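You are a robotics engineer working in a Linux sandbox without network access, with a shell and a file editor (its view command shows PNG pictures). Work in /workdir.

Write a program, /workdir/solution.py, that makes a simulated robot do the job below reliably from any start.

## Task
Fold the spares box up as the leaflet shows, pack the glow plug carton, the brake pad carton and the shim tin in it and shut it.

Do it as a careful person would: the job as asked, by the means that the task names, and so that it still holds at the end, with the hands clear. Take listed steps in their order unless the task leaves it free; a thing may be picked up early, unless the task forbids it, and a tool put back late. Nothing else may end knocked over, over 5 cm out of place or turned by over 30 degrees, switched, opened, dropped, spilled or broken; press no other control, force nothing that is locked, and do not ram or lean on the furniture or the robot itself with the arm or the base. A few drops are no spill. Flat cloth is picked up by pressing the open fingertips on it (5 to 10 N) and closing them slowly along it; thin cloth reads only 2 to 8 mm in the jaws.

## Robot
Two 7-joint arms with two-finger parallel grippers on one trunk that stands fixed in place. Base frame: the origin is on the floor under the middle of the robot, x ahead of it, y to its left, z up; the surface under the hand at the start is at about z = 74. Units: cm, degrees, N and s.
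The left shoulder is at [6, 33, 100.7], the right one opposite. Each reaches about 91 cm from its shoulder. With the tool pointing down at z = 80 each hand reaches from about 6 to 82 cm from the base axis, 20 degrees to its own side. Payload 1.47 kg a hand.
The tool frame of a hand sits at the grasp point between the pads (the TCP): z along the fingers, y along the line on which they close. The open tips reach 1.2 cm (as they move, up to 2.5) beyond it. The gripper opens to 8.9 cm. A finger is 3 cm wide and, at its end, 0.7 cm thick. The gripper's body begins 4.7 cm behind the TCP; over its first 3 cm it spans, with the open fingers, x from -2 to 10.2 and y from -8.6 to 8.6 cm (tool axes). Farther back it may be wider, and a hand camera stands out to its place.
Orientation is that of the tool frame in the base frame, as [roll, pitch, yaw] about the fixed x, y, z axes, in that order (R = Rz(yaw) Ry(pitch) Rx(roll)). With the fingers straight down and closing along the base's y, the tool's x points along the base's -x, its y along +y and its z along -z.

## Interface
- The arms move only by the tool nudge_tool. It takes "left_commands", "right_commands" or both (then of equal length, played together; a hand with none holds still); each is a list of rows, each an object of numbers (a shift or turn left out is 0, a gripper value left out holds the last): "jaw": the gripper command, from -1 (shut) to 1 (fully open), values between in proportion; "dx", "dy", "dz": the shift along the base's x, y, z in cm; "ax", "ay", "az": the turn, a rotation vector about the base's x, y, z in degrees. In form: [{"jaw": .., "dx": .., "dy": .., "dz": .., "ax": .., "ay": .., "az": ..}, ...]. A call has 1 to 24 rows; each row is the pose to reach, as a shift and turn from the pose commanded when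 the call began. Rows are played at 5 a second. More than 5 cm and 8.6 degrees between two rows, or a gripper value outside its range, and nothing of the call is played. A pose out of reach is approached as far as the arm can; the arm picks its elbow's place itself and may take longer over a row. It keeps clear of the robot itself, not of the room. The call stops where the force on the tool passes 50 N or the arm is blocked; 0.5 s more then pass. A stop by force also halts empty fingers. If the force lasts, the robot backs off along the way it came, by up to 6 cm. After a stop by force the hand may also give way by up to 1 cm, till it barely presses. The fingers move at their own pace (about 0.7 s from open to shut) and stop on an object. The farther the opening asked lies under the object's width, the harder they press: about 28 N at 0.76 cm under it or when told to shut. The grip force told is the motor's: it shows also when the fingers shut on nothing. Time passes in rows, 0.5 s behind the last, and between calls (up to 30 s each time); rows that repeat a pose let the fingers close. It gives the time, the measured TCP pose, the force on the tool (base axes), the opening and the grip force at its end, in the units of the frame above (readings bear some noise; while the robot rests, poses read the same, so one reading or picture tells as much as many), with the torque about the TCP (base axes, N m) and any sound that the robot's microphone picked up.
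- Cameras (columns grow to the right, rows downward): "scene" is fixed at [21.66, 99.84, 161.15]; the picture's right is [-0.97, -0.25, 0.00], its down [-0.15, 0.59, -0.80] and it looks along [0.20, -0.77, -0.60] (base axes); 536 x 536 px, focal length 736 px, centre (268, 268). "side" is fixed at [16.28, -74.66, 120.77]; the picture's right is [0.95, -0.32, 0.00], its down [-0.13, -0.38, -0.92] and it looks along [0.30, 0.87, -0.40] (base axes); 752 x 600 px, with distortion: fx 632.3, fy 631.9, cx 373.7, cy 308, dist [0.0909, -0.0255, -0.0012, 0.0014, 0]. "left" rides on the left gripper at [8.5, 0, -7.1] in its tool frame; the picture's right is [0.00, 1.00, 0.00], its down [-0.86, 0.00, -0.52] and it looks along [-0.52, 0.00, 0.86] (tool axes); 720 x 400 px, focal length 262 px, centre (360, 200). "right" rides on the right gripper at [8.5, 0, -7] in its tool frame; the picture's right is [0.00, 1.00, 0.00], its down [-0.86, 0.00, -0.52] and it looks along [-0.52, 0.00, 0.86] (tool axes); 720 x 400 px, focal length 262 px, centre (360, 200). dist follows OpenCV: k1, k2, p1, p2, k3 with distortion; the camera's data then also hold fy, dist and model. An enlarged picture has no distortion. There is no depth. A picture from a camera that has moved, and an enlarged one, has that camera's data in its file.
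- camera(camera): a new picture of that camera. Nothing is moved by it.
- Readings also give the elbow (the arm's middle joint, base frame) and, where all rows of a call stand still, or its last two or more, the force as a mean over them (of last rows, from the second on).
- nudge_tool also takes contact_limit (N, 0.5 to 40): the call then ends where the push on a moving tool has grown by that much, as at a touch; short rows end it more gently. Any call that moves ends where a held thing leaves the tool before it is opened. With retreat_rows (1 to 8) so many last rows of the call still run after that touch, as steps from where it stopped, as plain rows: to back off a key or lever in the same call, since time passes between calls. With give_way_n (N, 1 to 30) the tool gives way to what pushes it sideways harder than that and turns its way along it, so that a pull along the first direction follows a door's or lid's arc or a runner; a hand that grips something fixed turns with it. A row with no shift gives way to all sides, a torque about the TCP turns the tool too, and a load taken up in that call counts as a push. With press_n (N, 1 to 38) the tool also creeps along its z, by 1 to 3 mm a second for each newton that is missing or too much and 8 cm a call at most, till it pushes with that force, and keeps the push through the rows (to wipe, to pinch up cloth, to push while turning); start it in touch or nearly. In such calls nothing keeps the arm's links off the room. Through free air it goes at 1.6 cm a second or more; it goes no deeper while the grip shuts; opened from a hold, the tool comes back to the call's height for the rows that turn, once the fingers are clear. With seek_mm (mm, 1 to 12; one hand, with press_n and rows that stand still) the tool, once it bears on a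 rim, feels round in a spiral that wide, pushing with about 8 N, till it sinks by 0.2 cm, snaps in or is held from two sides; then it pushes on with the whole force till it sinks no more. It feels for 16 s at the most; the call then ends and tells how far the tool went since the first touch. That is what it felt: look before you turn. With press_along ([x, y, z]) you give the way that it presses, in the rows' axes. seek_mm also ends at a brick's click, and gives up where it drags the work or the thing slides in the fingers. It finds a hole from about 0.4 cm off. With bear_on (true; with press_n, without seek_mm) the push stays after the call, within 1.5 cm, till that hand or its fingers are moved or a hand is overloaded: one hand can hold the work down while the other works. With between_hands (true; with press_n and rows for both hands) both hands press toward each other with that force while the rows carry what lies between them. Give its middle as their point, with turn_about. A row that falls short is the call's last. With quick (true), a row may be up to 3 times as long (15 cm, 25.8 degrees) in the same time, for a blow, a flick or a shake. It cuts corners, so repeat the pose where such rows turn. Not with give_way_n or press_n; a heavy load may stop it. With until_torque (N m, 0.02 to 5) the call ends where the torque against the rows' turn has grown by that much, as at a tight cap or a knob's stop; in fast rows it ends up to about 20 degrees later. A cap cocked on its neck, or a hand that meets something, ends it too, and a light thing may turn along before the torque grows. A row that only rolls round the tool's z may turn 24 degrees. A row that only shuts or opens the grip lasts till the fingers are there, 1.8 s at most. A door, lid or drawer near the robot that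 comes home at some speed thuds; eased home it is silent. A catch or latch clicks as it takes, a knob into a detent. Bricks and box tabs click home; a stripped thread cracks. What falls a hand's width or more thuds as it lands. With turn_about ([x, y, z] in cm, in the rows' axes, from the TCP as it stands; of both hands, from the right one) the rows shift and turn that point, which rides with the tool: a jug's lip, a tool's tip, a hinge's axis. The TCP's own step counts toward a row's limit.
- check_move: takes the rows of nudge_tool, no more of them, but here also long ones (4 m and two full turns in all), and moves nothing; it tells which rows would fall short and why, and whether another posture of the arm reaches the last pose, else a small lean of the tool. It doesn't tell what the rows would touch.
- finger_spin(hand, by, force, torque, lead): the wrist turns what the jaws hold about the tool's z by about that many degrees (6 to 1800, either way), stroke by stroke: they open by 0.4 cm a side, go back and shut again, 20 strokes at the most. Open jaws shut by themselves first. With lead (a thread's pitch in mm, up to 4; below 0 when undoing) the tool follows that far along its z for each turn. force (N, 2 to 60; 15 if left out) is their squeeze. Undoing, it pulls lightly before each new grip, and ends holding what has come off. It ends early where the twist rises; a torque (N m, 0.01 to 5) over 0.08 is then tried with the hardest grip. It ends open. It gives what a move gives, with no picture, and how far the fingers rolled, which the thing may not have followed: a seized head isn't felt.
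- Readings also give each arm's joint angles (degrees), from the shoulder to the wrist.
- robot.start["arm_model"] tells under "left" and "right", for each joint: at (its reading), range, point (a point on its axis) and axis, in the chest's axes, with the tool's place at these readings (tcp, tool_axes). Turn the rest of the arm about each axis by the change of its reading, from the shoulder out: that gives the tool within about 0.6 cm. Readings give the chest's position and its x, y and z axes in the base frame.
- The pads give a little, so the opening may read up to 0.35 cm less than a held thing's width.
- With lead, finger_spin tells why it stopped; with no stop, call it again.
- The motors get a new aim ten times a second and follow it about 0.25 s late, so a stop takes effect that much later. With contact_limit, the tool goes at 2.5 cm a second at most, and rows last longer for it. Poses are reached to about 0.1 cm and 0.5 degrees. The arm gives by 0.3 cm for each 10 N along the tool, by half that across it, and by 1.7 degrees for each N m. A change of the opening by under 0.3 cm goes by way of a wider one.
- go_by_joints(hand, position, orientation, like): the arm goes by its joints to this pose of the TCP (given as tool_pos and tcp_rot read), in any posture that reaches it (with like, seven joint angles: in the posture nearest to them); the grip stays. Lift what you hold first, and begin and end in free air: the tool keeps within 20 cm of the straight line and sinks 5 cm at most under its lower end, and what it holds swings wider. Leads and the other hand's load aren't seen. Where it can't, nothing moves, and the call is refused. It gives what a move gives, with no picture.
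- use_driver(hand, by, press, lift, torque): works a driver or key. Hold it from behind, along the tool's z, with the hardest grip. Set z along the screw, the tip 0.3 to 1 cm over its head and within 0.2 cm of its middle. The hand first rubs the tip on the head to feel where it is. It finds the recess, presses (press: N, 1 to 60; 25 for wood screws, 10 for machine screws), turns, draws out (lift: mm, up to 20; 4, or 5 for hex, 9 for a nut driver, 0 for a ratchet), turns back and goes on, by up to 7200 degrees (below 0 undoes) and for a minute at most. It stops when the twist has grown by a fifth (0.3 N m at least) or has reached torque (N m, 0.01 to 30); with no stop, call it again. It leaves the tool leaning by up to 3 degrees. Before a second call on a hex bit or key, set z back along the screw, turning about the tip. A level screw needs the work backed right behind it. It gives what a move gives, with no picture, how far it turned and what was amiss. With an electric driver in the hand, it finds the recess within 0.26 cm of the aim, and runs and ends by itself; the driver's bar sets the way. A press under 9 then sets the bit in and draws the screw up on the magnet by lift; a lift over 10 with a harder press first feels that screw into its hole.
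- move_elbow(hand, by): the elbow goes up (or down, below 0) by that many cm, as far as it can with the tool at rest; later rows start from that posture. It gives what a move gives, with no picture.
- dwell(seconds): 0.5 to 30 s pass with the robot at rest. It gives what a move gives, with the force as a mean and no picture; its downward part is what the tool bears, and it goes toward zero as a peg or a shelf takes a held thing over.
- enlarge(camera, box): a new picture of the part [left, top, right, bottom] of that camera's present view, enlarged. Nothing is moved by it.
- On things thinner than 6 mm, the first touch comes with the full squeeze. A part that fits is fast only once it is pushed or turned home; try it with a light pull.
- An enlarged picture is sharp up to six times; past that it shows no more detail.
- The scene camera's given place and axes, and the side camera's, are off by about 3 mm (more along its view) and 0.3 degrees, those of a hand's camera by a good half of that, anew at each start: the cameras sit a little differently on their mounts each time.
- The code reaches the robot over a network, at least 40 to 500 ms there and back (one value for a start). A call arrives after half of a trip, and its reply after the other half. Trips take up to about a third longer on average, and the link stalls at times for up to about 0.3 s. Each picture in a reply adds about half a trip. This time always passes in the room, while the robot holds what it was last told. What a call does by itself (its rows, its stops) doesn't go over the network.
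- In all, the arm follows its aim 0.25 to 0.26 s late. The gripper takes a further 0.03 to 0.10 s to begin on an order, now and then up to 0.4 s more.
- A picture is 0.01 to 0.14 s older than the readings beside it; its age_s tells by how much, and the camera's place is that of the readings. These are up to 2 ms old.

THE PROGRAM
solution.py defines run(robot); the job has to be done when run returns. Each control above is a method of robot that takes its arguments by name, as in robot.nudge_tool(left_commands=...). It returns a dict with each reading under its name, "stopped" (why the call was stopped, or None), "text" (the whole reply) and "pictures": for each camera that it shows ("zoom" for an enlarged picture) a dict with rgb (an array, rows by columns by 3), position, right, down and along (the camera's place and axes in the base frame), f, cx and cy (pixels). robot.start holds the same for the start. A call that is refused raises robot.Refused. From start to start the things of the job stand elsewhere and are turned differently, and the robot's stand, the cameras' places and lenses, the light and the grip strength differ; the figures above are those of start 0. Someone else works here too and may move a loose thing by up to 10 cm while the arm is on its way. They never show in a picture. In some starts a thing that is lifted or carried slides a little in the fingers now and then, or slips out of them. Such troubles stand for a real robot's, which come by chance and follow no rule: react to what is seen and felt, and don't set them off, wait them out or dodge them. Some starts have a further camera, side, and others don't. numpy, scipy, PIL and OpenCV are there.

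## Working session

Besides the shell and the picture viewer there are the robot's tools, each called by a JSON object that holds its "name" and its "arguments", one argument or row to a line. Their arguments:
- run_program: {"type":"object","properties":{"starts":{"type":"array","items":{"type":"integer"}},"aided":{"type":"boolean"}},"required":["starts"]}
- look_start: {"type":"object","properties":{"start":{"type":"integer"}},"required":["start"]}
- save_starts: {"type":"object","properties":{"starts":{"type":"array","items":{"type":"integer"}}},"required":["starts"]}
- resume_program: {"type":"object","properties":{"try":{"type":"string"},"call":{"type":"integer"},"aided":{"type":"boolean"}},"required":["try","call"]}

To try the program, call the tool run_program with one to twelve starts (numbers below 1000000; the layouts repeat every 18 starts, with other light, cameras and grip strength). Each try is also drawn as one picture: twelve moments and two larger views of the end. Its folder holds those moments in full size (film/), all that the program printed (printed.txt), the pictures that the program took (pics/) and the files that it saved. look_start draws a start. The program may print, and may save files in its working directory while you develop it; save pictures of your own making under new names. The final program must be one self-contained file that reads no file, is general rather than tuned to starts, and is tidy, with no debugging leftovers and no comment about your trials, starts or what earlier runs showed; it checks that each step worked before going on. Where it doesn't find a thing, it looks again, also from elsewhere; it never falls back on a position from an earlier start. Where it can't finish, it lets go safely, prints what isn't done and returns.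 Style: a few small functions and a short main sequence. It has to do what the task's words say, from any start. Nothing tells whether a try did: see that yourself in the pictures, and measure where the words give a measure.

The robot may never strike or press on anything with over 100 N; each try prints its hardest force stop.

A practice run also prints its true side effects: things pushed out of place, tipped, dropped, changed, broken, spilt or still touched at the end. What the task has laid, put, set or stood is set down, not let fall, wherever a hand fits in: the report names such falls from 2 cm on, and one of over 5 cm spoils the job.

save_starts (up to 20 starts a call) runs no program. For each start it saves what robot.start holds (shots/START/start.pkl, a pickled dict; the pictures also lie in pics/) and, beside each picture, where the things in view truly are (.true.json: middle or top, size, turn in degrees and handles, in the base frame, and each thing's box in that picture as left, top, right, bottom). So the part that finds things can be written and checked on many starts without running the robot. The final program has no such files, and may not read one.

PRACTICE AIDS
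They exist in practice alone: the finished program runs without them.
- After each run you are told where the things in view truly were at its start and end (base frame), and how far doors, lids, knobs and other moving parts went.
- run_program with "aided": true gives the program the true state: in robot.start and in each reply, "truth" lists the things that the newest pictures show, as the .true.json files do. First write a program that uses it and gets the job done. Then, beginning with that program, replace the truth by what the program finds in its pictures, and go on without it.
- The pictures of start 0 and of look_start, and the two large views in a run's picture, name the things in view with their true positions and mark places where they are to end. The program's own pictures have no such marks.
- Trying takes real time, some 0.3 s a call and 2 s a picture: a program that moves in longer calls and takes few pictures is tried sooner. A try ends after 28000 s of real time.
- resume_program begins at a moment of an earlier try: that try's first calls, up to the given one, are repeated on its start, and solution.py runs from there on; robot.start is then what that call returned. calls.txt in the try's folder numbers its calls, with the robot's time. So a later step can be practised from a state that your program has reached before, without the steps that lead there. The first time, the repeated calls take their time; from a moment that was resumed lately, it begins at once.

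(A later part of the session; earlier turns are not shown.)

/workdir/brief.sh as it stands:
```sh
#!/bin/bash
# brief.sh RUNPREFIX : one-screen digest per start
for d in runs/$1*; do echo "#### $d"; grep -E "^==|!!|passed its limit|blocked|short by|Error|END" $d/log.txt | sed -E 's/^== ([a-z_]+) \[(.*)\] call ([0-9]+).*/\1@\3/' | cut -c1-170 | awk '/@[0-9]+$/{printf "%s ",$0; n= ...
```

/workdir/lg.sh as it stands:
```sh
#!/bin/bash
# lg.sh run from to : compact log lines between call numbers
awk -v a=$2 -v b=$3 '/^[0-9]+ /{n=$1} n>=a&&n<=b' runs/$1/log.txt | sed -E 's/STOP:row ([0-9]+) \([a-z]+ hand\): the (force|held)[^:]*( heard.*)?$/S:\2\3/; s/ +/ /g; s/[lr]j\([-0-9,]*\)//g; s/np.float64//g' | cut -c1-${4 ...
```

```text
truly, at the start (base frame, cm): spares box middle [40.5, 1.7, 74.1], turned -74.0 degrees; glow plug carton middle [55.0, 20.3, 74.9], turned 96.0 degrees; spares box inside top [40.6, 1.7, 74.3], turned -74.0 degrees; brake pad carton middle [29.0, 19.8, 74.9], turned -76.0 degrees; shim tin middle [36.3, -22.4, 74.9], turned -163.0 degrees; spares box left back ear middle [46.8, 13.6, 74.1], turned to 0.0 degrees (shut 90.0, open 0.0); spares box left lid wing middle [55.9, 15.1, 74.1], turned to 0.0 degrees (shut 90.0, open 0.0); spares box left side middle [37.9, 11.2, 74.1], turned to 0.0 degrees (shut 90.0, open 0.0); spares box right side middle [43.1, -7.8, 74.1], turned to 0.0 degrees (shut 90.0, open 0.0); spares box right front ear middle [33.9, -10.3, 74.1], turned to -0.0 degrees (shut 90.0, open 0.0); spares box right back ear middle [52.0, -5.3, 74.1], turned to 0.0 degrees (shut 90.0, open 0.0); spares box back wall middle [49.5, 4.2, 74.1], turned to -0.0 degrees (shut 90.0, open 0.0); spares box left front ear middle [28.7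, 8.6, 74.1], turned to -0.0 degrees (shut 90.0, open 0.0); spares box lid middle [58.0, 6.6, 74.1], turned to 0.0 degrees (shut 90.0, open 0.0); spares box front wall middle [31.5, -0.8, 74.1], turned to -0.0 degrees (shut 90.0, open 0.0); spares box wall top middle [29.1, -1.5, 74.1], turned to -0.0 degrees (shut 90.0, open 0.0)
truly, at the end (base frame, cm): spares box middle [37.0, 1.7, 74.1], turned -86.0 degrees; glow plug carton middle [35.7, -2.2, 75.2], turned 4.0 degrees; spares box inside top [37.1, 1.7, 74.3], turned -86.0 degrees; brake pad carton middle [35.3, 5.5, 75.2], turned -176.0 degrees; shim tin middle [40.5, 2.0, 75.2], turned -144.0 degrees; sealed bearing middle [56.5, -42.0, 74.4], turned -90.0 degrees; sealed bearing middle [56.5, -48.0, 74.4], turned -90.0 degrees; sealed bearing middle [62.5, -42.0, 74.4], turned -90.0 degrees; sealed bearing middle [62.5, -48.0, 74.4], turned -90.0 degrees; spares box left side middle [36.5, 9.4, 76.3], turned to 89.1 degrees (shut 90.0, open 0.0); spares box left lid wing middle [36.7, 9.0, 76.8], turned to 87.3 degrees (shut 90.0, open 0.0); spares box left back ear middle [43.4, 7.4, 76.3], turned to 89.5 degrees (shut 90.0, open 0.0); spares box right side middle [37.4, -6.0, 76.3], turned to 89.1 degrees (shut 90.0, open 0.0); spares box right lid wing middle [37.7, -5.6, 76.8], turned to 87.3 degrees (shut 90.0, open 0.0); spares box left front ear middle [29.8, 6.2, 76.3], turned to 89.5 degrees (shut 90.0, open 0.0); input shaft middle [71.0, -40.5, 78.3], turned -90.0 degrees
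truly, parts that move: spares box left back ear turns from 90 (shut) to 0 (open) degrees: 0 at the start, -26.5 to 162.6 on the way, 89.5 at the end; spares box left lid wing turns from 90 (shut) to 0 (open) degrees: 0 at the start, -0.8 to 92 on the way, 87.3 at the end; spares box left side turns from 90 (shut) to 0 (open) degrees: 0 at the start, 0 to 145.5 on the way, 89.1 at the end; spares box right side turns from 90 (shut) to 0 (open) degrees: 0 at the start, 0 to 144 on the way, 89.1 at the end; spares box right front ear turns from 90 (shut) to 0 (open) degrees: -0 at the start, -22.4 to 163 on the way, 89.5 at the end; spares box right back ear turns from 90 (shut) to 0 (open) degrees: 0 at the start, -22.4 to 163.1 on the way, 89.5 at the end; spares box back wall turns from 90 (shut) to 0 (open) degrees: -0 at the start, -0.8 to 90.6 on the way, 89.7 at the end; spares box left front ear turns from 90 (shut) to 0 (open) degrees: -0 at the start, -26.5 to 161.9 on the way, 89.5 at the end
The box is packed and shut.
END real 763s LS=89 LF=90 LB=90 RS=88 RF=90 RB=89 WT=89 IW=90 FW=90 BW=91 LID=90 LW=86 RW=86 FL=89

start 1060: the program ran to its end; ended at 658 s after 272 calls; force stops 0; side effects: none; picture: runs/065_start1060/film.png
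truly, at the start (base frame, cm): spares box middle [48.9, -8.7, 74.1], turned -89.0 degrees; glow plug carton middle [35.3, 8.7, 74.9], turned 99.0 degrees; spares box inside top [49.1, -8.6, 74.3], turned -89.0 degrees; brake pad carton middle [64.9, 8.0, 74.9], turned 165.0 degrees; shim tin middle [47.4, -27.4, 74.9], turned 141.0 degrees; spares box right front ear middle [39.5, -18.6, 74.1], turned to -0.0 degrees (shut 90.0, open 0.0); spares box left side middle [48.8, 1.2, 74.1], turned to 0.0 degrees (shut 90.0, open 0.0); spares box left front ear middle [39.3, 1.0, 74.1], turned to -0.0 degrees (shut 90.0, open 0.0); spares box right side middle [49.1, -18.5, 74.1], turned to 0.0 degrees (shut 90.0, open 0.0); spares box left back ear middle [58.0, 1.3, 74.1], turned to 0.0 degrees (shut 90.0, open 0.0); spares box front wall middle [39.6, -8.8, 74.1], turned to -0.0 degrees (shut 90.0, open 0.0); spares box wall top middle [37.1, -8.8, 74.1], turned to -0.0 degrees (shut 90.0, open 0.0); spares box inner wall middle [34.7, -8.9, 74.1], turned to 0.0 degrees (shut 90.0, open 0.0); spares box right back ear middle [58.3, -18.3, 74.1], turned to 0.0 degrees (shut 90.0, open 0.0); spares box back wall middle [58.2, -8.5, 74.1], turned to -0.0 degrees (shut 90.0, open 0.0); spares box left lid wing middle [67.2, 0.4, 74.1], turned to 0.0 degrees (shut 90.0, open 0.0)
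truly, at the end (base frame, cm): spares box middle [38.1, -5.7, 74.1], turned -92.0 degrees; glow plug carton middle [36.1, -9.6, 75.2], turned -3.0 degrees; spares box inside top [38.2, -5.7, 74.3], turned -92.0 degrees; brake pad carton middle [36.6, -2.1, 75.2], turned -2.0 degrees; shim tin middle [41.6, -6.2, 75.2], turned 154.0 degrees; spares box right lid wing middle [38.0, -13.0, 76.8], turned to 87.3 degrees (shut 90.0, open 0.0); spares box right side middle [37.8, -13.4, 76.3], turned to 89.1 degrees (shut 90.0, open 0.0); spares box right front ear middle [31.0, -10.4, 76.3], turned to 89.5 degrees (shut 90.0, open 0.0); spares box right back ear middle [44.7, -11.2, 76.3], turned to 89.5 degrees (shut 90.0, open 0.0); sealed bearing middle [61.5, -52.0, 74.4], turned -90.0 degrees; spares box lid middle [38.6, -5.7, 78.4], turned to 90.3 degrees (shut 90.0, open 0.0); spares box wall top middle [31.2, -5.5, 78.5], turned to 88.7 degrees (shut 90.0, open 0.0); sealed bearing middle [61.5, -58.0, 74.4], turned -90.0 degrees; spares box lid flap middle [31.9, -5.5, 76.7], turned to 88.2 degrees (shut 90.0, open 0.0); spares box inner wall middle [31.5, -5.5, 76.3], turned to 91.9 degrees (shut 90.0, open 0.0); spares box front wall middle [30.9, -5.5, 76.3], turned to 89.4 degrees (shut 90.0, open 0.0)
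truly, parts that move: spares box right front ear turns from 90 (shut) to 0 (open) degrees: -0 at the start, -22.5 to 161.7 on the way, 89.5 at the end; spares box left side turns from 90 (shut) to 0 (open) degrees: 0 at the start, 0 to 143.8 on the way, 89.1 at the end; spares box left front ear turns from 90 (shut) to 0 (open) degrees: -0 at the start, -22 to 162.2 on the way, 89.5 at the end; spares box right side turns from 90 (shut) to 0 (open) degrees: 0 at the start, 0 to 144 on the way, 89.1 at the end; spares box left back ear turns from 90 (shut) to 0 (open) degrees: 0 at the start, -22 to 162.1 on the way, 89.5 at the end; spares box front wall turns from 90 (shut) to 0 (open) degrees: -0 at the start, -0.2 to 90.7 on the way, 89.4 at the end; spares box wall top turns from 90 (shut) to 0 (open) degrees: -0 at the start, -0 to 88.7 on the way, 88.7 at the end; spares box inner wall turns from 90 (shut) to 0 (open) degrees: 0 at the start, 0 to 111.5 on the way, 91.9 at the end
The box is packed and shut.
END real 841s LS=88 LF=90 LB=90 RS=88 RF=90 RB=90 WT=88 IW=92 FW=89 BW=90 LID=90 RW=86 LW=86 FL=89

start 1061: the program ran to its end; ended at 539 s after 271 calls; force stops 0; side effects: none; picture: runs/065_start1061/film.png
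truly, at the start (base frame, cm): spares box middle [53.9, -4.4, 74.1], turned -43.0 degrees; glow plug carton middle [39.6, 10.8, 74.9], turned 172.0 degrees; spares box inside top [54.0, -4.2, 74.3], turned -43.0 degrees; brake pad carton middle [45.8, 17.5, 74.9], turned 50.0 degrees; shim tin middle [79.5, -11.9, 74.9], turned 71.0 degrees; spares box inner wall middle [44.2, -14.8, 74.1], turned to 0.0 degrees (shut 90.0, open 0.0); spares box wall top middle [45.8, -13.0, 74.1], turned to -0.0 degrees (shut 90.0, open 0.0); spares box front wall middle [47.5, -11.2, 74.1], turned to -0.0 degrees (shut 90.0, open 0.0); spares box left front ear middle [40.2, -4.6, 74.1], turned to -0.0 degrees (shut 90.0, open 0.0); spares box right front ear middle [54.6, -18.0, 74.1], turned to -0.0 degrees (shut 90.0, open 0.0); spares box left side middle [46.7, 2.3, 74.1], turned to 0.0 degrees (shut 90.0, open 0.0); spares box right side middle [61.1, -11.1, 74.1], turned to 0.0 degrees (shut 90.0, open 0.0); spares box left back ear middle [53.1, 9.1, 74.1], turned to 0.0 degrees (shut 90.0, open 0.0); spares box left lid wing middle [60.0, 15.1, 74.1], turned to 0.0 degrees (shut 90.0, open 0.0); spares box back wall middle [60.3, 2.5, 74.1], turned to -0.0 degrees (shut 90.0, open 0.0); spares box right back ear middle [67.4, -4.3, 74.1], turned to 0.0 degrees (shut 90.0, open 0.0)
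truly, at the end (base frame, cm): spares box middle [42.4, -4.6, 74.1], turned -87.0 degrees; glow plug carton middle [41.0, -8.6, 75.2], turned -177.0 degrees; spares box inside top [42.6, -4.6, 74.3], turned -87.0 degrees; brake pad carton middle [40.8, -0.4, 75.2], turned 4.0 degrees; shim tin middle [45.8, -4.0, 75.2], turned 149.0 degrees; spares box right side middle [42.9, -12.3, 76.3], turned to 89.2 degrees (shut 90.0, open 0.0); spares box right front ear middle [35.9, -9.9, 76.3], turned to 89.5 degrees (shut 90.0, open 0.0); spares box right lid wing middle [58.6, -12.5, 81.4], turned to -0.0 degrees (shut 90.0, open 0.0); spares box wall top middle [35.6, -5.0, 78.5], turned to 88.2 degrees (shut 90.0, open 0.0); spares box right back ear middle [49.6, -9.4, 76.3], turned to 89.5 degrees (shut 90.0, open 0.0); spares box front wall middle [35.3, -5.0, 76.3], turned to 89.3 degrees (shut 90.0, open 0.0); spares box inner wall middle [36.0, -4.9, 76.4], turned to 90.9 degrees (shut 90.0, open 0.0)
truly, parts that move: spares box inner wall turns from 90 (shut) to 0 (open) degrees: 0 at the start, 0 to 107.6 on the way, 90.9 at the end; spares box wall top turns from 90 (shut) to 0 (open) degrees: -0 at the start, -0 to 97.5 on the way, 88.2 at the end; spares box front wall turns from 90 (shut) to 0 (open) degrees: -0 at the start, -0.1 to 90.7 on the way, 89.3 at the end; spares box left front ear turns from 90 (shut) to 0 (open) degrees: -0 at the start, -20.9 to 163.8 on the way, 89.5 at the end; spares box right front ear turns from 90 (shut) to 0 (open) degrees: -0 at the start, -23.8 to 162.2 on the way, 89.5 at the end; spares box left side turns from 90 (shut) to 0 (open) degrees: 0 at the start, -0.1 to 143.4 on the way, 89.2 at the end; spares box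 right side turns from 90 (shut) to 0 (open) degrees: 0 at the start, 0 to 144.5 on the way, 89.2 at the end; spares box left back ear turns from 90 (shut) to 0 (open) degrees: 0 at the start, -20.9 to 164.1 on the way, 89.7 at the end
Mishap: a place is out of reach
Mishap: a place is out of reach
Mishap: a place is out of reach
Mishap: a place is out of reach
Mishap: a place is out of reach
Mishap: a place is out of reach
Not done: shut the lid
END real 672s LS=88 LF=89 LB=90 RS=88 RF=89 RB=90 WT=89 IW=91 FW=90 BW=41 LID=-1 LW=53
```

```bash
cd /workdir && ./brief.sh 065
```

```text
#### runs/065_start1042
hold_down@8 raise_side@18 hold_down@37 raise_side@48 fold_ears@66 hold_down@79 fold_ears@90 lock_front@103 raise_back@145 pack@164 pack_spare@164 pack_spare@178 pack_spare@195 slide_box@208 crease_wings@217 lower_lid@229 crease_flap@242 tuck_flap@253 press_lid@265 
275 !! The box is packed and shut.
END real 832s LS=89 LF=90 LB=90 RS=89 RF=90 RB=90 WT=89 IW=91 FW=89 BW=91 LID=90 RW=86 LW=86 FL=89

#### runs/065_start1044
hold_down@8 raise_side@18 hold_down@36 raise_side@47 fold_ears@65 hold_down@79 fold_ears@90 lock_front@103 raise_back@146 pack@165 pack_spare@165 pack_spare@177 pack_spare@188 pack_spare@201 pack_spare@214 crease_wings@227 lower_lid@239 crease_flap@252 tuck_flap@263 press_lid@276 
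286 !! The box is packed and shut.
END real 828s LS=89 LF=89 LB=90 RS=88 RF=90 RB=91 WT=89 IW=91 FW=90 BW=91 LID=90 LW=86 RW=86 FL=89

#### runs/065_start1045
hold_down@24 raise_side@34 hold_down@51 raise_side@62 fold_ears@90 hold_down@104 fold_ears@115 lock_front@129 raise_back@172 pack@191 pack_spare@191 pack_spare@204 pack_spare@217 slide_box@230 crease_wings@239 lower_lid@251 crease_flap@264 tuck_flap@275 press_lid@286 
296 !! The box is packed and shut.
END real 901s RS=89 RF=90 RB=90 LS=89 LF=90 LB=92 WT=92 IW=89 FW=90 BW=88 LID=92 RW=87 LW=88 FL=86

#### runs/065_start1046
hold_down@8 raise_side@18 hold_down@36 raise_side@47 fold_ears@64 hold_down@77 fold_ears@88 lock_front@101 raise_back@154 pack@173 pack_spare@173 pack_spare@186 pack_spare@199 slide_box@212 crease_wings@221 lower_lid@233 crease_flap@246 tuck_flap@257 press_lid@269 
279 !! The box is packed and shut.
END real 899s LS=89 LF=90 LB=90 RS=89 RF=90 RB=92 WT=90 IW=90 FW=90 BW=89 LID=90 RW=87 LW=87 FL=90

#### runs/065_start1048
hold_down@8 raise_side@18 hold_down@36 raise_side@47 fold_ears@66 hold_down@79 fold_ears@90 lock_front@103 raise_back@144 pack@163 pack_spare@163 pack_spare@176 pack_spare@189 slide_box@202 crease_wings@211 lower_lid@223 crease_flap@236 tuck_flap@247 press_lid@259 
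269 !! The box is packed and shut.
END real 748s LS=88 LF=90 LB=90 RS=88 RF=90 RB=91 WT=89 IW=90 FW=90 BW=91 LID=90 LW=87 RW=86 FL=90

#### runs/065_start1050
hold_down@8 raise_side@18 hold_down@35 raise_side@46 fold_ears@78 hold_down@91 fold_ears@102 lock_front@115 raise_back@157 pack@176 pack_spare@176 pack_spare@189 pack_spare@203 slide_box@218 crease_wings@227 lower_lid@239 crease_flap@252 tuck_flap@263 press_lid@274 
284 !! The box is packed and shut.
END real 919s RS=88 RF=90 RB=91 LS=88 LF=90 LB=91 WT=89 IW=90 FW=91 BW=91 LID=90 RW=86 LW=86 FL=89

#### runs/065_start1054
hold_down@8 raise_side@18 hold_down@35 raise_side@46 fold_ears@79 hold_down@92 fold_ears@103 lock_front@116 raise_back@159 pack@178 pack_spare@178 pack_spare@191 pack_spare@204 slide_box@217 crease_wings@226 lower_lid@238 crease_flap@251 tuck_flap@262 press_lid@273 
283 !! The box is packed and shut.
END real 808s LS=88 LF=90 LB=89 RS=89 RF=90 RB=89 WT=90 IW=90 FW=91 BW=91 LID=90 LW=86 RW=86 FL=89

#### runs/065_start1055
hold_down@24 raise_side@34 hold_down@51 raise_side@62 fold_ears@82 hold_down@95 fold_ears@106 lock_front@120 raise_back@162 pack@181 pack_spare@181 pack_spare@195 pack_spare@208 slide_box@221 crease_wings@230 lower_lid@242 crease_flap@255 
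260 crease_flap l(8.9,0.6,2.5)F(4,0,-1) r(-8.1,-0.0,13.0)F(-6,-1,4)  box(36.7, 8.0, -3.0, 0)   right hand out of reach, approached as far as the arm can: row 5 (row 5: th
260 !! Mishap: a place is out of reach
crease_flap@269 tuck_flap@280 press_lid@292 
302 !! The box is packed and shut.
END real 825s RS=89 RF=90 RB=90 LS=88 LF=90 LB=89 FW=90 WT=89 IW=91 BW=90 LID=89 RW=86 LW=86 FL=89

#### runs/065_start1056
hold_down@8 raise_side@18 hold_down@35 raise_side@46 fold_ears@64 hold_down@77 fold_ears@88 lock_front@101 raise_back@144 pack@163 pack_spare@163 pack_spare@177 pack_spare@191 slide_box@204 crease_wings@213 lower_lid@225 crease_flap@238 tuck_flap@249 press_lid@260 
270 !! The box is packed and shut.
END real 803s RS=89 RF=90 RB=90 LS=88 LF=90 LB=91 WT=89 IW=90 FW=90 BW=91 LID=90 LW=86 RW=86 FL=90

#### runs/065_start1058
hold_down@8 raise_side@18 hold_down@35 raise_side@46 fold_ears@64 hold_down@77 fold_ears@88 lock_front@101 raise_back@143 pack@162 pack_spare@162 pack_spare@176 pack_spare@189 slide_box@202 crease_wings@211 lower_lid@223 crease_flap@236 tuck_flap@247 press_lid@258 
268 !! The box is packed and shut.
END real 763s LS=89 LF=90 LB=90 RS=88 RF=90 RB=89 WT=89 IW=90 FW=90 BW=91 LID=90 LW=86 RW=86 FL=89

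#### runs/065_start1060
hold_down@8 raise_side@18 hold_down@36 raise_side@47 fold_ears@66 hold_down@79 fold_ears@90 lock_front@103 raise_back@144 pack@163 pack_spare@163 pack_spare@177 pack_spare@192 slide_box@205 crease_wings@214 lower_lid@226 crease_flap@239 tuck_flap@250 press_lid@262 
272 !! The box is packed and shut.
END real 841s LS=88 LF=90 LB=90 RS=88 RF=90 RB=90 WT=88 IW=92 FW=89 BW=90 LID=90 RW=86 LW=86 FL=89

#### runs/065_start1061
hold_down@8 raise_side@18 hold_down@35 raise_side@46 fold_ears@65 hold_down@78 fold_ears@89 lock_front@102 raise_back@146 pack@165 pack_spare@165 pack_spare@178 pack_spare@191 slide_box@206 crease_wings@215 
216 crease_wings l(18.8,13.1,21.6)w5.53 r(17.5,-12.6,21.8)w5.49   FAR76  right hand out of reach, approached as far as the arm can: row 8 (row 8: the arm is stretched; sh
216 !! Mishap: a place is out of reach
218 let_go r(17.8,-13.1,22.2)   FAR71  right hand out of reach, approached as far as the arm can: row 1 (row 1: the arm is stretched; short by 0.7 cm and 0.0 degrees) [[-
crease_wings@225 
226 crease_wings l(16.7,10.7,20.5)w5.32 r(17.6,-12.8,21.2)w5.29   FAR76  right hand out of reach, approached as far as the arm can: row 11 (row 11: the arm is stretched; 
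226 !! Mishap: a place is out of reach
228 let_go r(17.7,-13.1,21.4)   FAR71  right hand out of reach, approached as far as the arm can: row 1 (row 1: the arm is stretched; short by 0.8 cm and 0.0 degrees) [[-
crease_wings@235 
236 crease_wings l(16.6,10.9,20.3)w5.35 r(17.7,-12.8,21.5)w5.29   FAR76  right hand out of reach, approached as far as the arm can: row 11 (row 11: the arm is stretched; 
236 !! Mishap: a place is out of reach
240 let_go r(17.8,-13.1,21.7)   FAR71  right hand out of reach, approached as far as the arm can: row 1 (row 1: the arm is stretched; short by 0.9 cm and 0.0 degrees) [[-
crease_wings@245 
246 crease_wings l(16.3,10.9,20.6)w5.33 r(17.7,-13.0,21.4)w5.38   FAR76  right hand out of reach, approached as far as the arm can: row 11 (row 11: the arm is stretched; 
246 !! Mishap: a place is out of reach
248 let_go r(17.8,-13.1,21.5)   FAR71  right hand out of reach, approached as far as the arm can: row 1 (row 1: the arm is stretched; short by 1.0 cm and 0.0 degrees) [[-
crease_wings@255 
256 crease_wings l(16.5,11.0,20.2)w5.33 r(17.7,-12.7,21.3)w5.29   FAR76  right hand out of reach, approached as far as the arm can: row 11 (row 11: the arm is stretched; 
256 !! Mishap: a place is out of reach
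260 let_go r(17.8,-12.8,21.5)   FAR71  right hand out of reach, approached as far as the arm can: row 1 (row 1: the arm is stretched; short by 0.9 cm and 0.0 degrees) [[-
crease_wings@265 
266 crease_wings l(15.4,11.0,21.0)w5.74 r(17.9,-12.6,21.5)w5.73   FAR76  right hand out of reach, approached as far as the arm can: row 10 (row 10: the arm is stretched; 
266 !! Mishap: a place is out of reach
270 let_go r(18.1,-12.9,21.9)   FAR71  right hand out of reach, approached as far as the arm can: row 1 (row 1: the arm is stretched; short by 0.7 cm and 0.0 degrees) [[-
271 !! Not done: shut the lid
END real 672s LS=88 LF=89 LB=90 RS=88 RF=89 RB=90 WT=89 IW=91 FW=90 BW=41 LID=-1 LW=53
```

```bash
cd /workdir && ./lg.sh 065_start1061 146 226 220; echo; ./lg.sh 065_start1055 221 270 230; grep -h "FAR" runs/06[345]*/log.txt | awk '{print $2}' | sort | uniq -c
```

```text
146 LOOK12 err(0.00,-0.11,-0.3) FW=89/89 WT=83/90 IW=90/89 agree [0.97, 0.97] 0.3s
== raise_back [] call 146 t=306.9
147 raise_back l(16.0,17.9,7.9)w0.01 r(-7.0,-3.3,8.1)w3.04 
149 LOOK13 err(-0.14,-0.12,-0.6) agree [0.76, 0.99] 0.3s
150 pinch_front_wall r(-6.5,-3.4,2.1) 
151 pinch_front_wall r(-6.5,-3.3,2.1)w0.95 
152 raise_back r(-6.8,-3.4,8.5)w0.95 box(53.7, -4.5, 45.0, 1) 
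153 raise_back l(15.8,9.4,3.8) 
154 raise_back r(-6.6,-3.3,2.2)F(-0,-1,3)w1.01 BW=25 LID=6 LW=5 box(54.0, -4.3, 44.0, 4) S:force
155 raise_back l(6.5,7.9,11.9)F(3,10,2) r(-6.5,-4.0,2.5)F(-3,-8,6)w1.04 LID=9 LW=14 box(54.8, -4.8, 41.0, 7) 
156 raise_back l(2.6,5.8,11.5)F(3,4,-1) r(-6.5,-3.8,2.5)F(-3,-6,7)w0.95 LW=90 box(54.2, -4.5, 43.0, 7) 
157 raise_back l(2.5,5.8,11.5)F(2,4,-1) r(-6.5,-3.7,2.5)F(-3,-5,7)w0.95 LW=94 
158 raise_back l(15.3,14.9,6.6) r(-6.5,-3.4,2.5)F(-1,-0,6)w0.95 BW=43 LW=53 box(53.8, -4.2, 44.0, 6) 
159 raise_back l(15.6,16.1,6.3) r(-6.5,-3.4,2.5)F(-0,-1,6)w0.95 
160 raise_back l(5.9,24.0,16.4) r(-6.5,-3.3,2.5)F(-1,0,6)w0.95 
161 raise_back r(-6.5,-3.3,2.5)w2.95 BW=41 box(53.9, -4.2, 44.0, 0) 
162 raise_back r(-6.7,-3.6,7.6) 
163 raise_back l(3.9,10.6,26.6)w8.89 r(-0.6,-8.6,26.3)w8.88 LID=-1 
165 LOOK14 err(-0.13,-0.12,0.1) BW=39/41 LID=1/-1 agree [0.91, 0.95] 0.5s
== pack [] call 165 t=348.2
 spares glow err(-0.11,0.08,1) brak err(0.03,0.11,2) shim err(0.57,-0.04,1)
== pack_spare ['glow plug carton'] call 165 t=348.2
 plan 0.0 left 0.0 82.5 0.0
166 pack_spare r(-38.3,-12.5,26.6) 
167 pack_spare l(0.2,20.9,6.3)w7.42 
 spot glow err(-0.03,0.10,0)
169 pack_spare l(0.6,20.8,2.9) 
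170 pack_spare l(0.4,20.7,0.9) 
171 pack_spare l(0.4,20.7,0.4)w5.20 
172 pack_spare l(-1.5,-4.3,5.7)w5.20 
173 pack_spare l(-1.5,-3.9,0.7)w5.20 S:force
174 pack_spare l(-1.4,-4.0,0.8)w6.09 
175 pack_spare l(-1.4,-4.0,8.7) 
176 pack l(3.9,10.4,26.5)w8.65 r(-0.1,-8.8,26.4) 
178 LOOK15 err(-0.10,-0.04,0.0) BW=40/41 LID=1/-1 agree [0.9, 0.98] 0.4s
 spares brak err(0.01,0.12,1) shim err(0.53,-0.07,9) glow err(0.00,-0.22,0)
== pack_spare ['brake pad carton'] call 178 t=376.0
 plan 0.0 left 0.0 140.5 0.0
179 pack_spare r(-38.5,-12.5,27.1) 
180 pack_spare l(9.6,21.4,6.3)w7.79 
 spot brak err(-0.02,0.13,1)
182 pack_spare l(9.6,21.1,3.1) 
183 pack_spare l(9.7,21.3,1.0) 
184 pack_spare l(9.7,21.3,0.5)w5.65 
185 pack_spare l(-1.3,4.0,5.8)w5.65 
186 pack_spare l(-1.3,4.0,0.8)w5.65 box(54.0, -4.4, 44.0, 0) S:force
187 pack_spare l(-1.3,4.0,1.0)w6.53 
188 pack_spare l(-1.1,3.8,8.5) 
189 pack l(3.8,10.8,26.9)w8.78 r(-0.5,-8.8,26.3) 
191 LOOK16 err(-0.13,-0.03,0.1) BW=39/41 LID=1/-1 agree [0.92, 0.97] 0.4s
 spares shim err(0.49,0.07,90) glow err(0.06,-0.23,-0) brak err(-0.21,0.10,-1)
== pack_spare ['shim tin'] call 191 t=402.3
 plan 0.0 right 0.0 -165.0 24.0
192 pack_spare l(17.6,44.8,26.6) 
193 pack_spare r(12.9,-22.6,22.2)w6.44 
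194 pack_spare r(13.5,-23.2,6.6)w6.24 
 spot shim err(-0.20,-0.15,-41)
196 pack_spare r(12.7,-23.2,3.3) 
197 pack_spare r(12.9,-23.2,1.1) 
198 pack_spare r(13.1,-23.2,0.9)w4.07 
199 pack_spare r(4.9,-3.1,6.1)w4.07 
200 pack_spare r(3.7,0.2,6.3)w4.07 
201 pack_spare r(3.6,0.3,1.2)w4.07 S:force
202 pack_spare r(3.6,0.2,1.3)w4.95 
203 pack_spare r(3.6,0.3,9.3) 
204 pack l(4.1,10.5,26.4) r(-0.5,-8.8,26.6)w8.88 
206 LOOK17 err(-0.16,-0.01,-0.1) BW=39/41 LID=1/-1 agree [0.9, 0.97] 0.5s
 spares glow err(-0.08,-0.07,-2) brak err(-0.20,0.14,-1) shim err(0.09,-0.13,-18)
== slide_box [] call 206 t=434.0
207 slide_box l(-6.7,-0.0,7.2)w3.04 r(-38.0,-12.6,26.6) 
208 pinch_front_wall l(-6.9,-0.0,2.2) 
209 pinch_front_wall l(-6.9,-0.1,2.2)w0.95 IW=91 box(53.8, -4.5, 44.0, 0) 
210 slide_box l(-6.9,-0.2,2.3)w0.95 box(42.5, -4.6, 3.0, 1) 
211 slide_box l(-6.9,-0.2,2.4)w2.97 
212 slide_box l(-6.7,-0.1,7.3) 
213 slide_box l(3.9,10.5,26.6)w8.91 r(3.7,-10.5,26.3) 
215 LOOK18 err(-0.09,-0.01,0.1) BW=41/41 LID=-1/-1 agree [0.88, 0.98] 0.4s
== crease_wings [] call 215 t=455.0
216 crease_wings l(18.8,13.1,21.6)w5.53 r(17.5,-12.6,21.8)w5.49 FAR76 right hand out of reach, approached as far as the arm can: row 8 (row 8: the arm is stretched; short by 1.7 cm and 4.0 degrees) [[-19, 73, 76, 44, -15
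216 !! Mishap: a place is out of reach
217 let_go r(17.6,-12.8,21.9)w6.67 FAR70 
218 let_go r(17.8,-13.1,22.2) FAR71 right hand out of reach, approached as far as the arm can: row 1 (row 1: the arm is stretched; short by 0.7 cm and 0.0 degrees) [[-19, 73, 76, 44, -15, 106, -39], [-10, 73, 61, 20, -10
219 let_go l(18.9,13.2,21.7)w6.74 FAR70 
220 let_go l(19.4,13.8,22.2) FAR71 
221 rest [[-65, 34, 93, 102, -34, 82, -56], [-8, 74, 61, 17, -11, 124, -55]]
222 rest [[-65, 34, 93, 102, -34, 82, -56], [-65, 33, 93, 102, -34, 82, -56]]
223 attempt l(4.0,10.7,26.4)w8.87 r(4.1,-10.4,26.7)w8.84 
225 LOOK19 err(-0.12,-0.02,0.1) BW=38/41 LID=2/-1 LW=52/53 RW=1/-0 FL=-2/-0 agree [0.99, 0.98] 0.6s
== crease_wings [] call 225 t=469.0
226 crease_wings l(16.7,10.7,20.5)w5.32 r(17.6,-12.8,21.2)w5.29 FAR76 right hand out of reach, approached as far as the arm can: row 11 (row 11: the arm is stretched; short by 2.0 cm and 5.0 degrees) [[-24, 47, 62, 78, -
226 !! Mishap: a place is out of reach

221 LOOK19 err(-0.26,0.00,-0.7) BW=44/46 LID=20/20 agree [1.0, 0.99] 0.4s
 spares glow err(-0.13,-0.02,-1) brak err(-0.09,-0.01,-0) shim err(-0.06,0.14,-71)
== slide_box [] call 221 t=455.8
222 slide_box l(-8.4,27.7,26.7) r(-6.7,-0.1,6.9)w2.98 
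223 pinch_front_wall r(-6.9,-0.0,2.6) 
224 pinch_front_wall r(-6.9,-0.0,2.6)w0.96 IW=94 box(40.3, 11.7, -6.0, 0) 
225 slide_box r(-6.9,0.1,2.6)w0.96 box(40.4, 8.1, -3.0, 0) 
226 slide_box r(-6.9,0.1,2.6)w2.95 
227 slide_box r(-7.0,0.1,7.6) 
228 slide_box l(4.0,10.3,26.4) r(4.1,-10.5,26.5)w8.85 
230 LOOK20 err(-0.25,0.03,-0.5) BW=44/45 LID=20/19 agree [0.99, 0.99] 0.4s
== crease_wings [] call 230 t=473.0
231 crease_wings l(16.3,13.5,15.5)w5.00 r(16.3,-13.5,15.6)w5.05 
232 crease_wings l(13.7,9.3,10.2) r(13.8,-9.5,10.2) 
233 crease_wings l(13.6,9.3,10.1)w0.32 r(13.7,-9.4,10.1)w0.26 
234 crease_wings l(11.9,7.7,11.2)F(-2,1,-1)w0.32 BW=47 LID=17 LW=76 
235 crease_wings l(12.2,8.3,11.1)F(-1,2,-2)w0.32 LW=54 
236 crease_wings r(11.8,-7.7,11.2)F(0,0,3)w0.32 RW=78 
237 crease_wings r(12.0,-8.5,11.1)F(0,-2,2)w0.28 RW=56 
238 crease_wings l(12.2,8.4,11.1)w2.02 r(12.0,-8.5,11.0)w1.99 LW=49 RW=50 
239 crease_wings l(11.9,10.6,17.7) r(11.9,-10.5,17.7) 
240 shut l(4.1,10.5,26.4)w8.90 r(4.0,-10.4,26.3)w8.85 
242 LOOK21 err(-0.15,0.06,0.0) BW=46/47 LID=17/16 LW=49/49 RW=50/50 FL=1/-0 agree [0.98, 0.99] 0.5s
== lower_lid [] call 242 t=502.8
243 lower_lid l(11.9,17.1,14.0)w2.96 r(11.8,-16.9,14.1)w3.04 
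244 lower_lid l(18.1,7.4,10.5) r(18.2,-7.6,10.2) 
245 lower_lid l(4.5,7.6,12.5) r(4.7,-7.7,12.5) BW=80 LID=29 box(39.5, 8.1, -3.0, 0) 
246 lower_lid l(2.7,7.4,11.5) r(2.8,-7.6,11.6) BW=86 LID=33 RW=51 
249 lower_lid l(-1.4,5.8,8.0)F(2,5,2) r(-1.3,-6.1,7.8)F(-1,-6,1) BW=91 LID=57 LW=91 RW=102 box(37.3, 7.8, -3.0, 0) 
250 lower_lid l(-1.5,6.8,7.8) r(-1.4,-7.0,7.8) LW=86 RW=86 
251 lower_lid l(0.3,9.8,11.4) r(0.2,-10.1,11.5) 
252 shut l(3.9,10.4,26.4)w8.88 r(4.1,-10.6,26.5)w8.87 
253 shut l(4.0,10.4,26.4) r(4.1,-10.6,26.5) 
255 LOOK22 err(-0.34,0.01,-0.3) BW=86/91 LID=61/57 LW=90/86 RW=90/86 FL=4/-0 agree [1.0, 1.0] 0.6s
== crease_flap ['right', (32.43032826477113)] call 255 t=528.8
256 backed l(10.6,0.6,8.9)w0.01 r(-10.9,0.1,12.9)w0.02 
257 backed l(10.1,0.5,2.3) 
258 backed l(8.1,0.5,2.5) box(36.5, 7.9, -3.0, 0) 
259 crease_flap r(-8.3,-0.2,13.0) S:force
260 crease_flap l(8.9,0.6,2.5)F(4,0,-1) r(-8.1,-0.0,13.0)F(-6,-1,4) box(36.7, 8.0, -3.0, 0) right hand out of reach, approached as far as the arm can: row 5 (row 5: the arm would meet the other arm; short by 0.3 cm and 0.0 degrees
260 !! Mishap: a place is out of reach
261 let_go l(8.5,3.2,10.0) FL=2 box(37.3, 8.2, -1.0, 0) 
262 let_go r(-6.4,-0.2,17.3) 
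263 rest r(-6.6,-0.1,19.5) 
264 rest [[10, 1, 13, 136, 30, 39, -94], [-65, 33, 93, 102, -34, 82, -56]]
265 rest l(8.4,3.3,19.7) 
266 rest [[-65, 33, 93, 102, -34, 82, -56], [-65, 33, 93, 102, -34, 82, -56]]
267 attempt l(3.8,10.5,26.4)w8.89 r(3.8,-10.3,26.6)w8.89 
269 LOOK23 err(-0.29,-0.05,-0.6) BW=87/90 LID=60/57 LW=90/86 RW=90/86 FL=3/2 agree [1.0, 0.99] 0.6s
== crease_flap ['right', (33.511960882810044)] call 269 t=555.2
270 backed l(10.4,0.7,9.1)w0.00 r(-10.7,-0.1,13.1)w0.00 
     12 crease_wings
     36 let_go
      6 pack
     11 pack_spare
      4 pinch_ear
      2 rest
      4 stand_back
```

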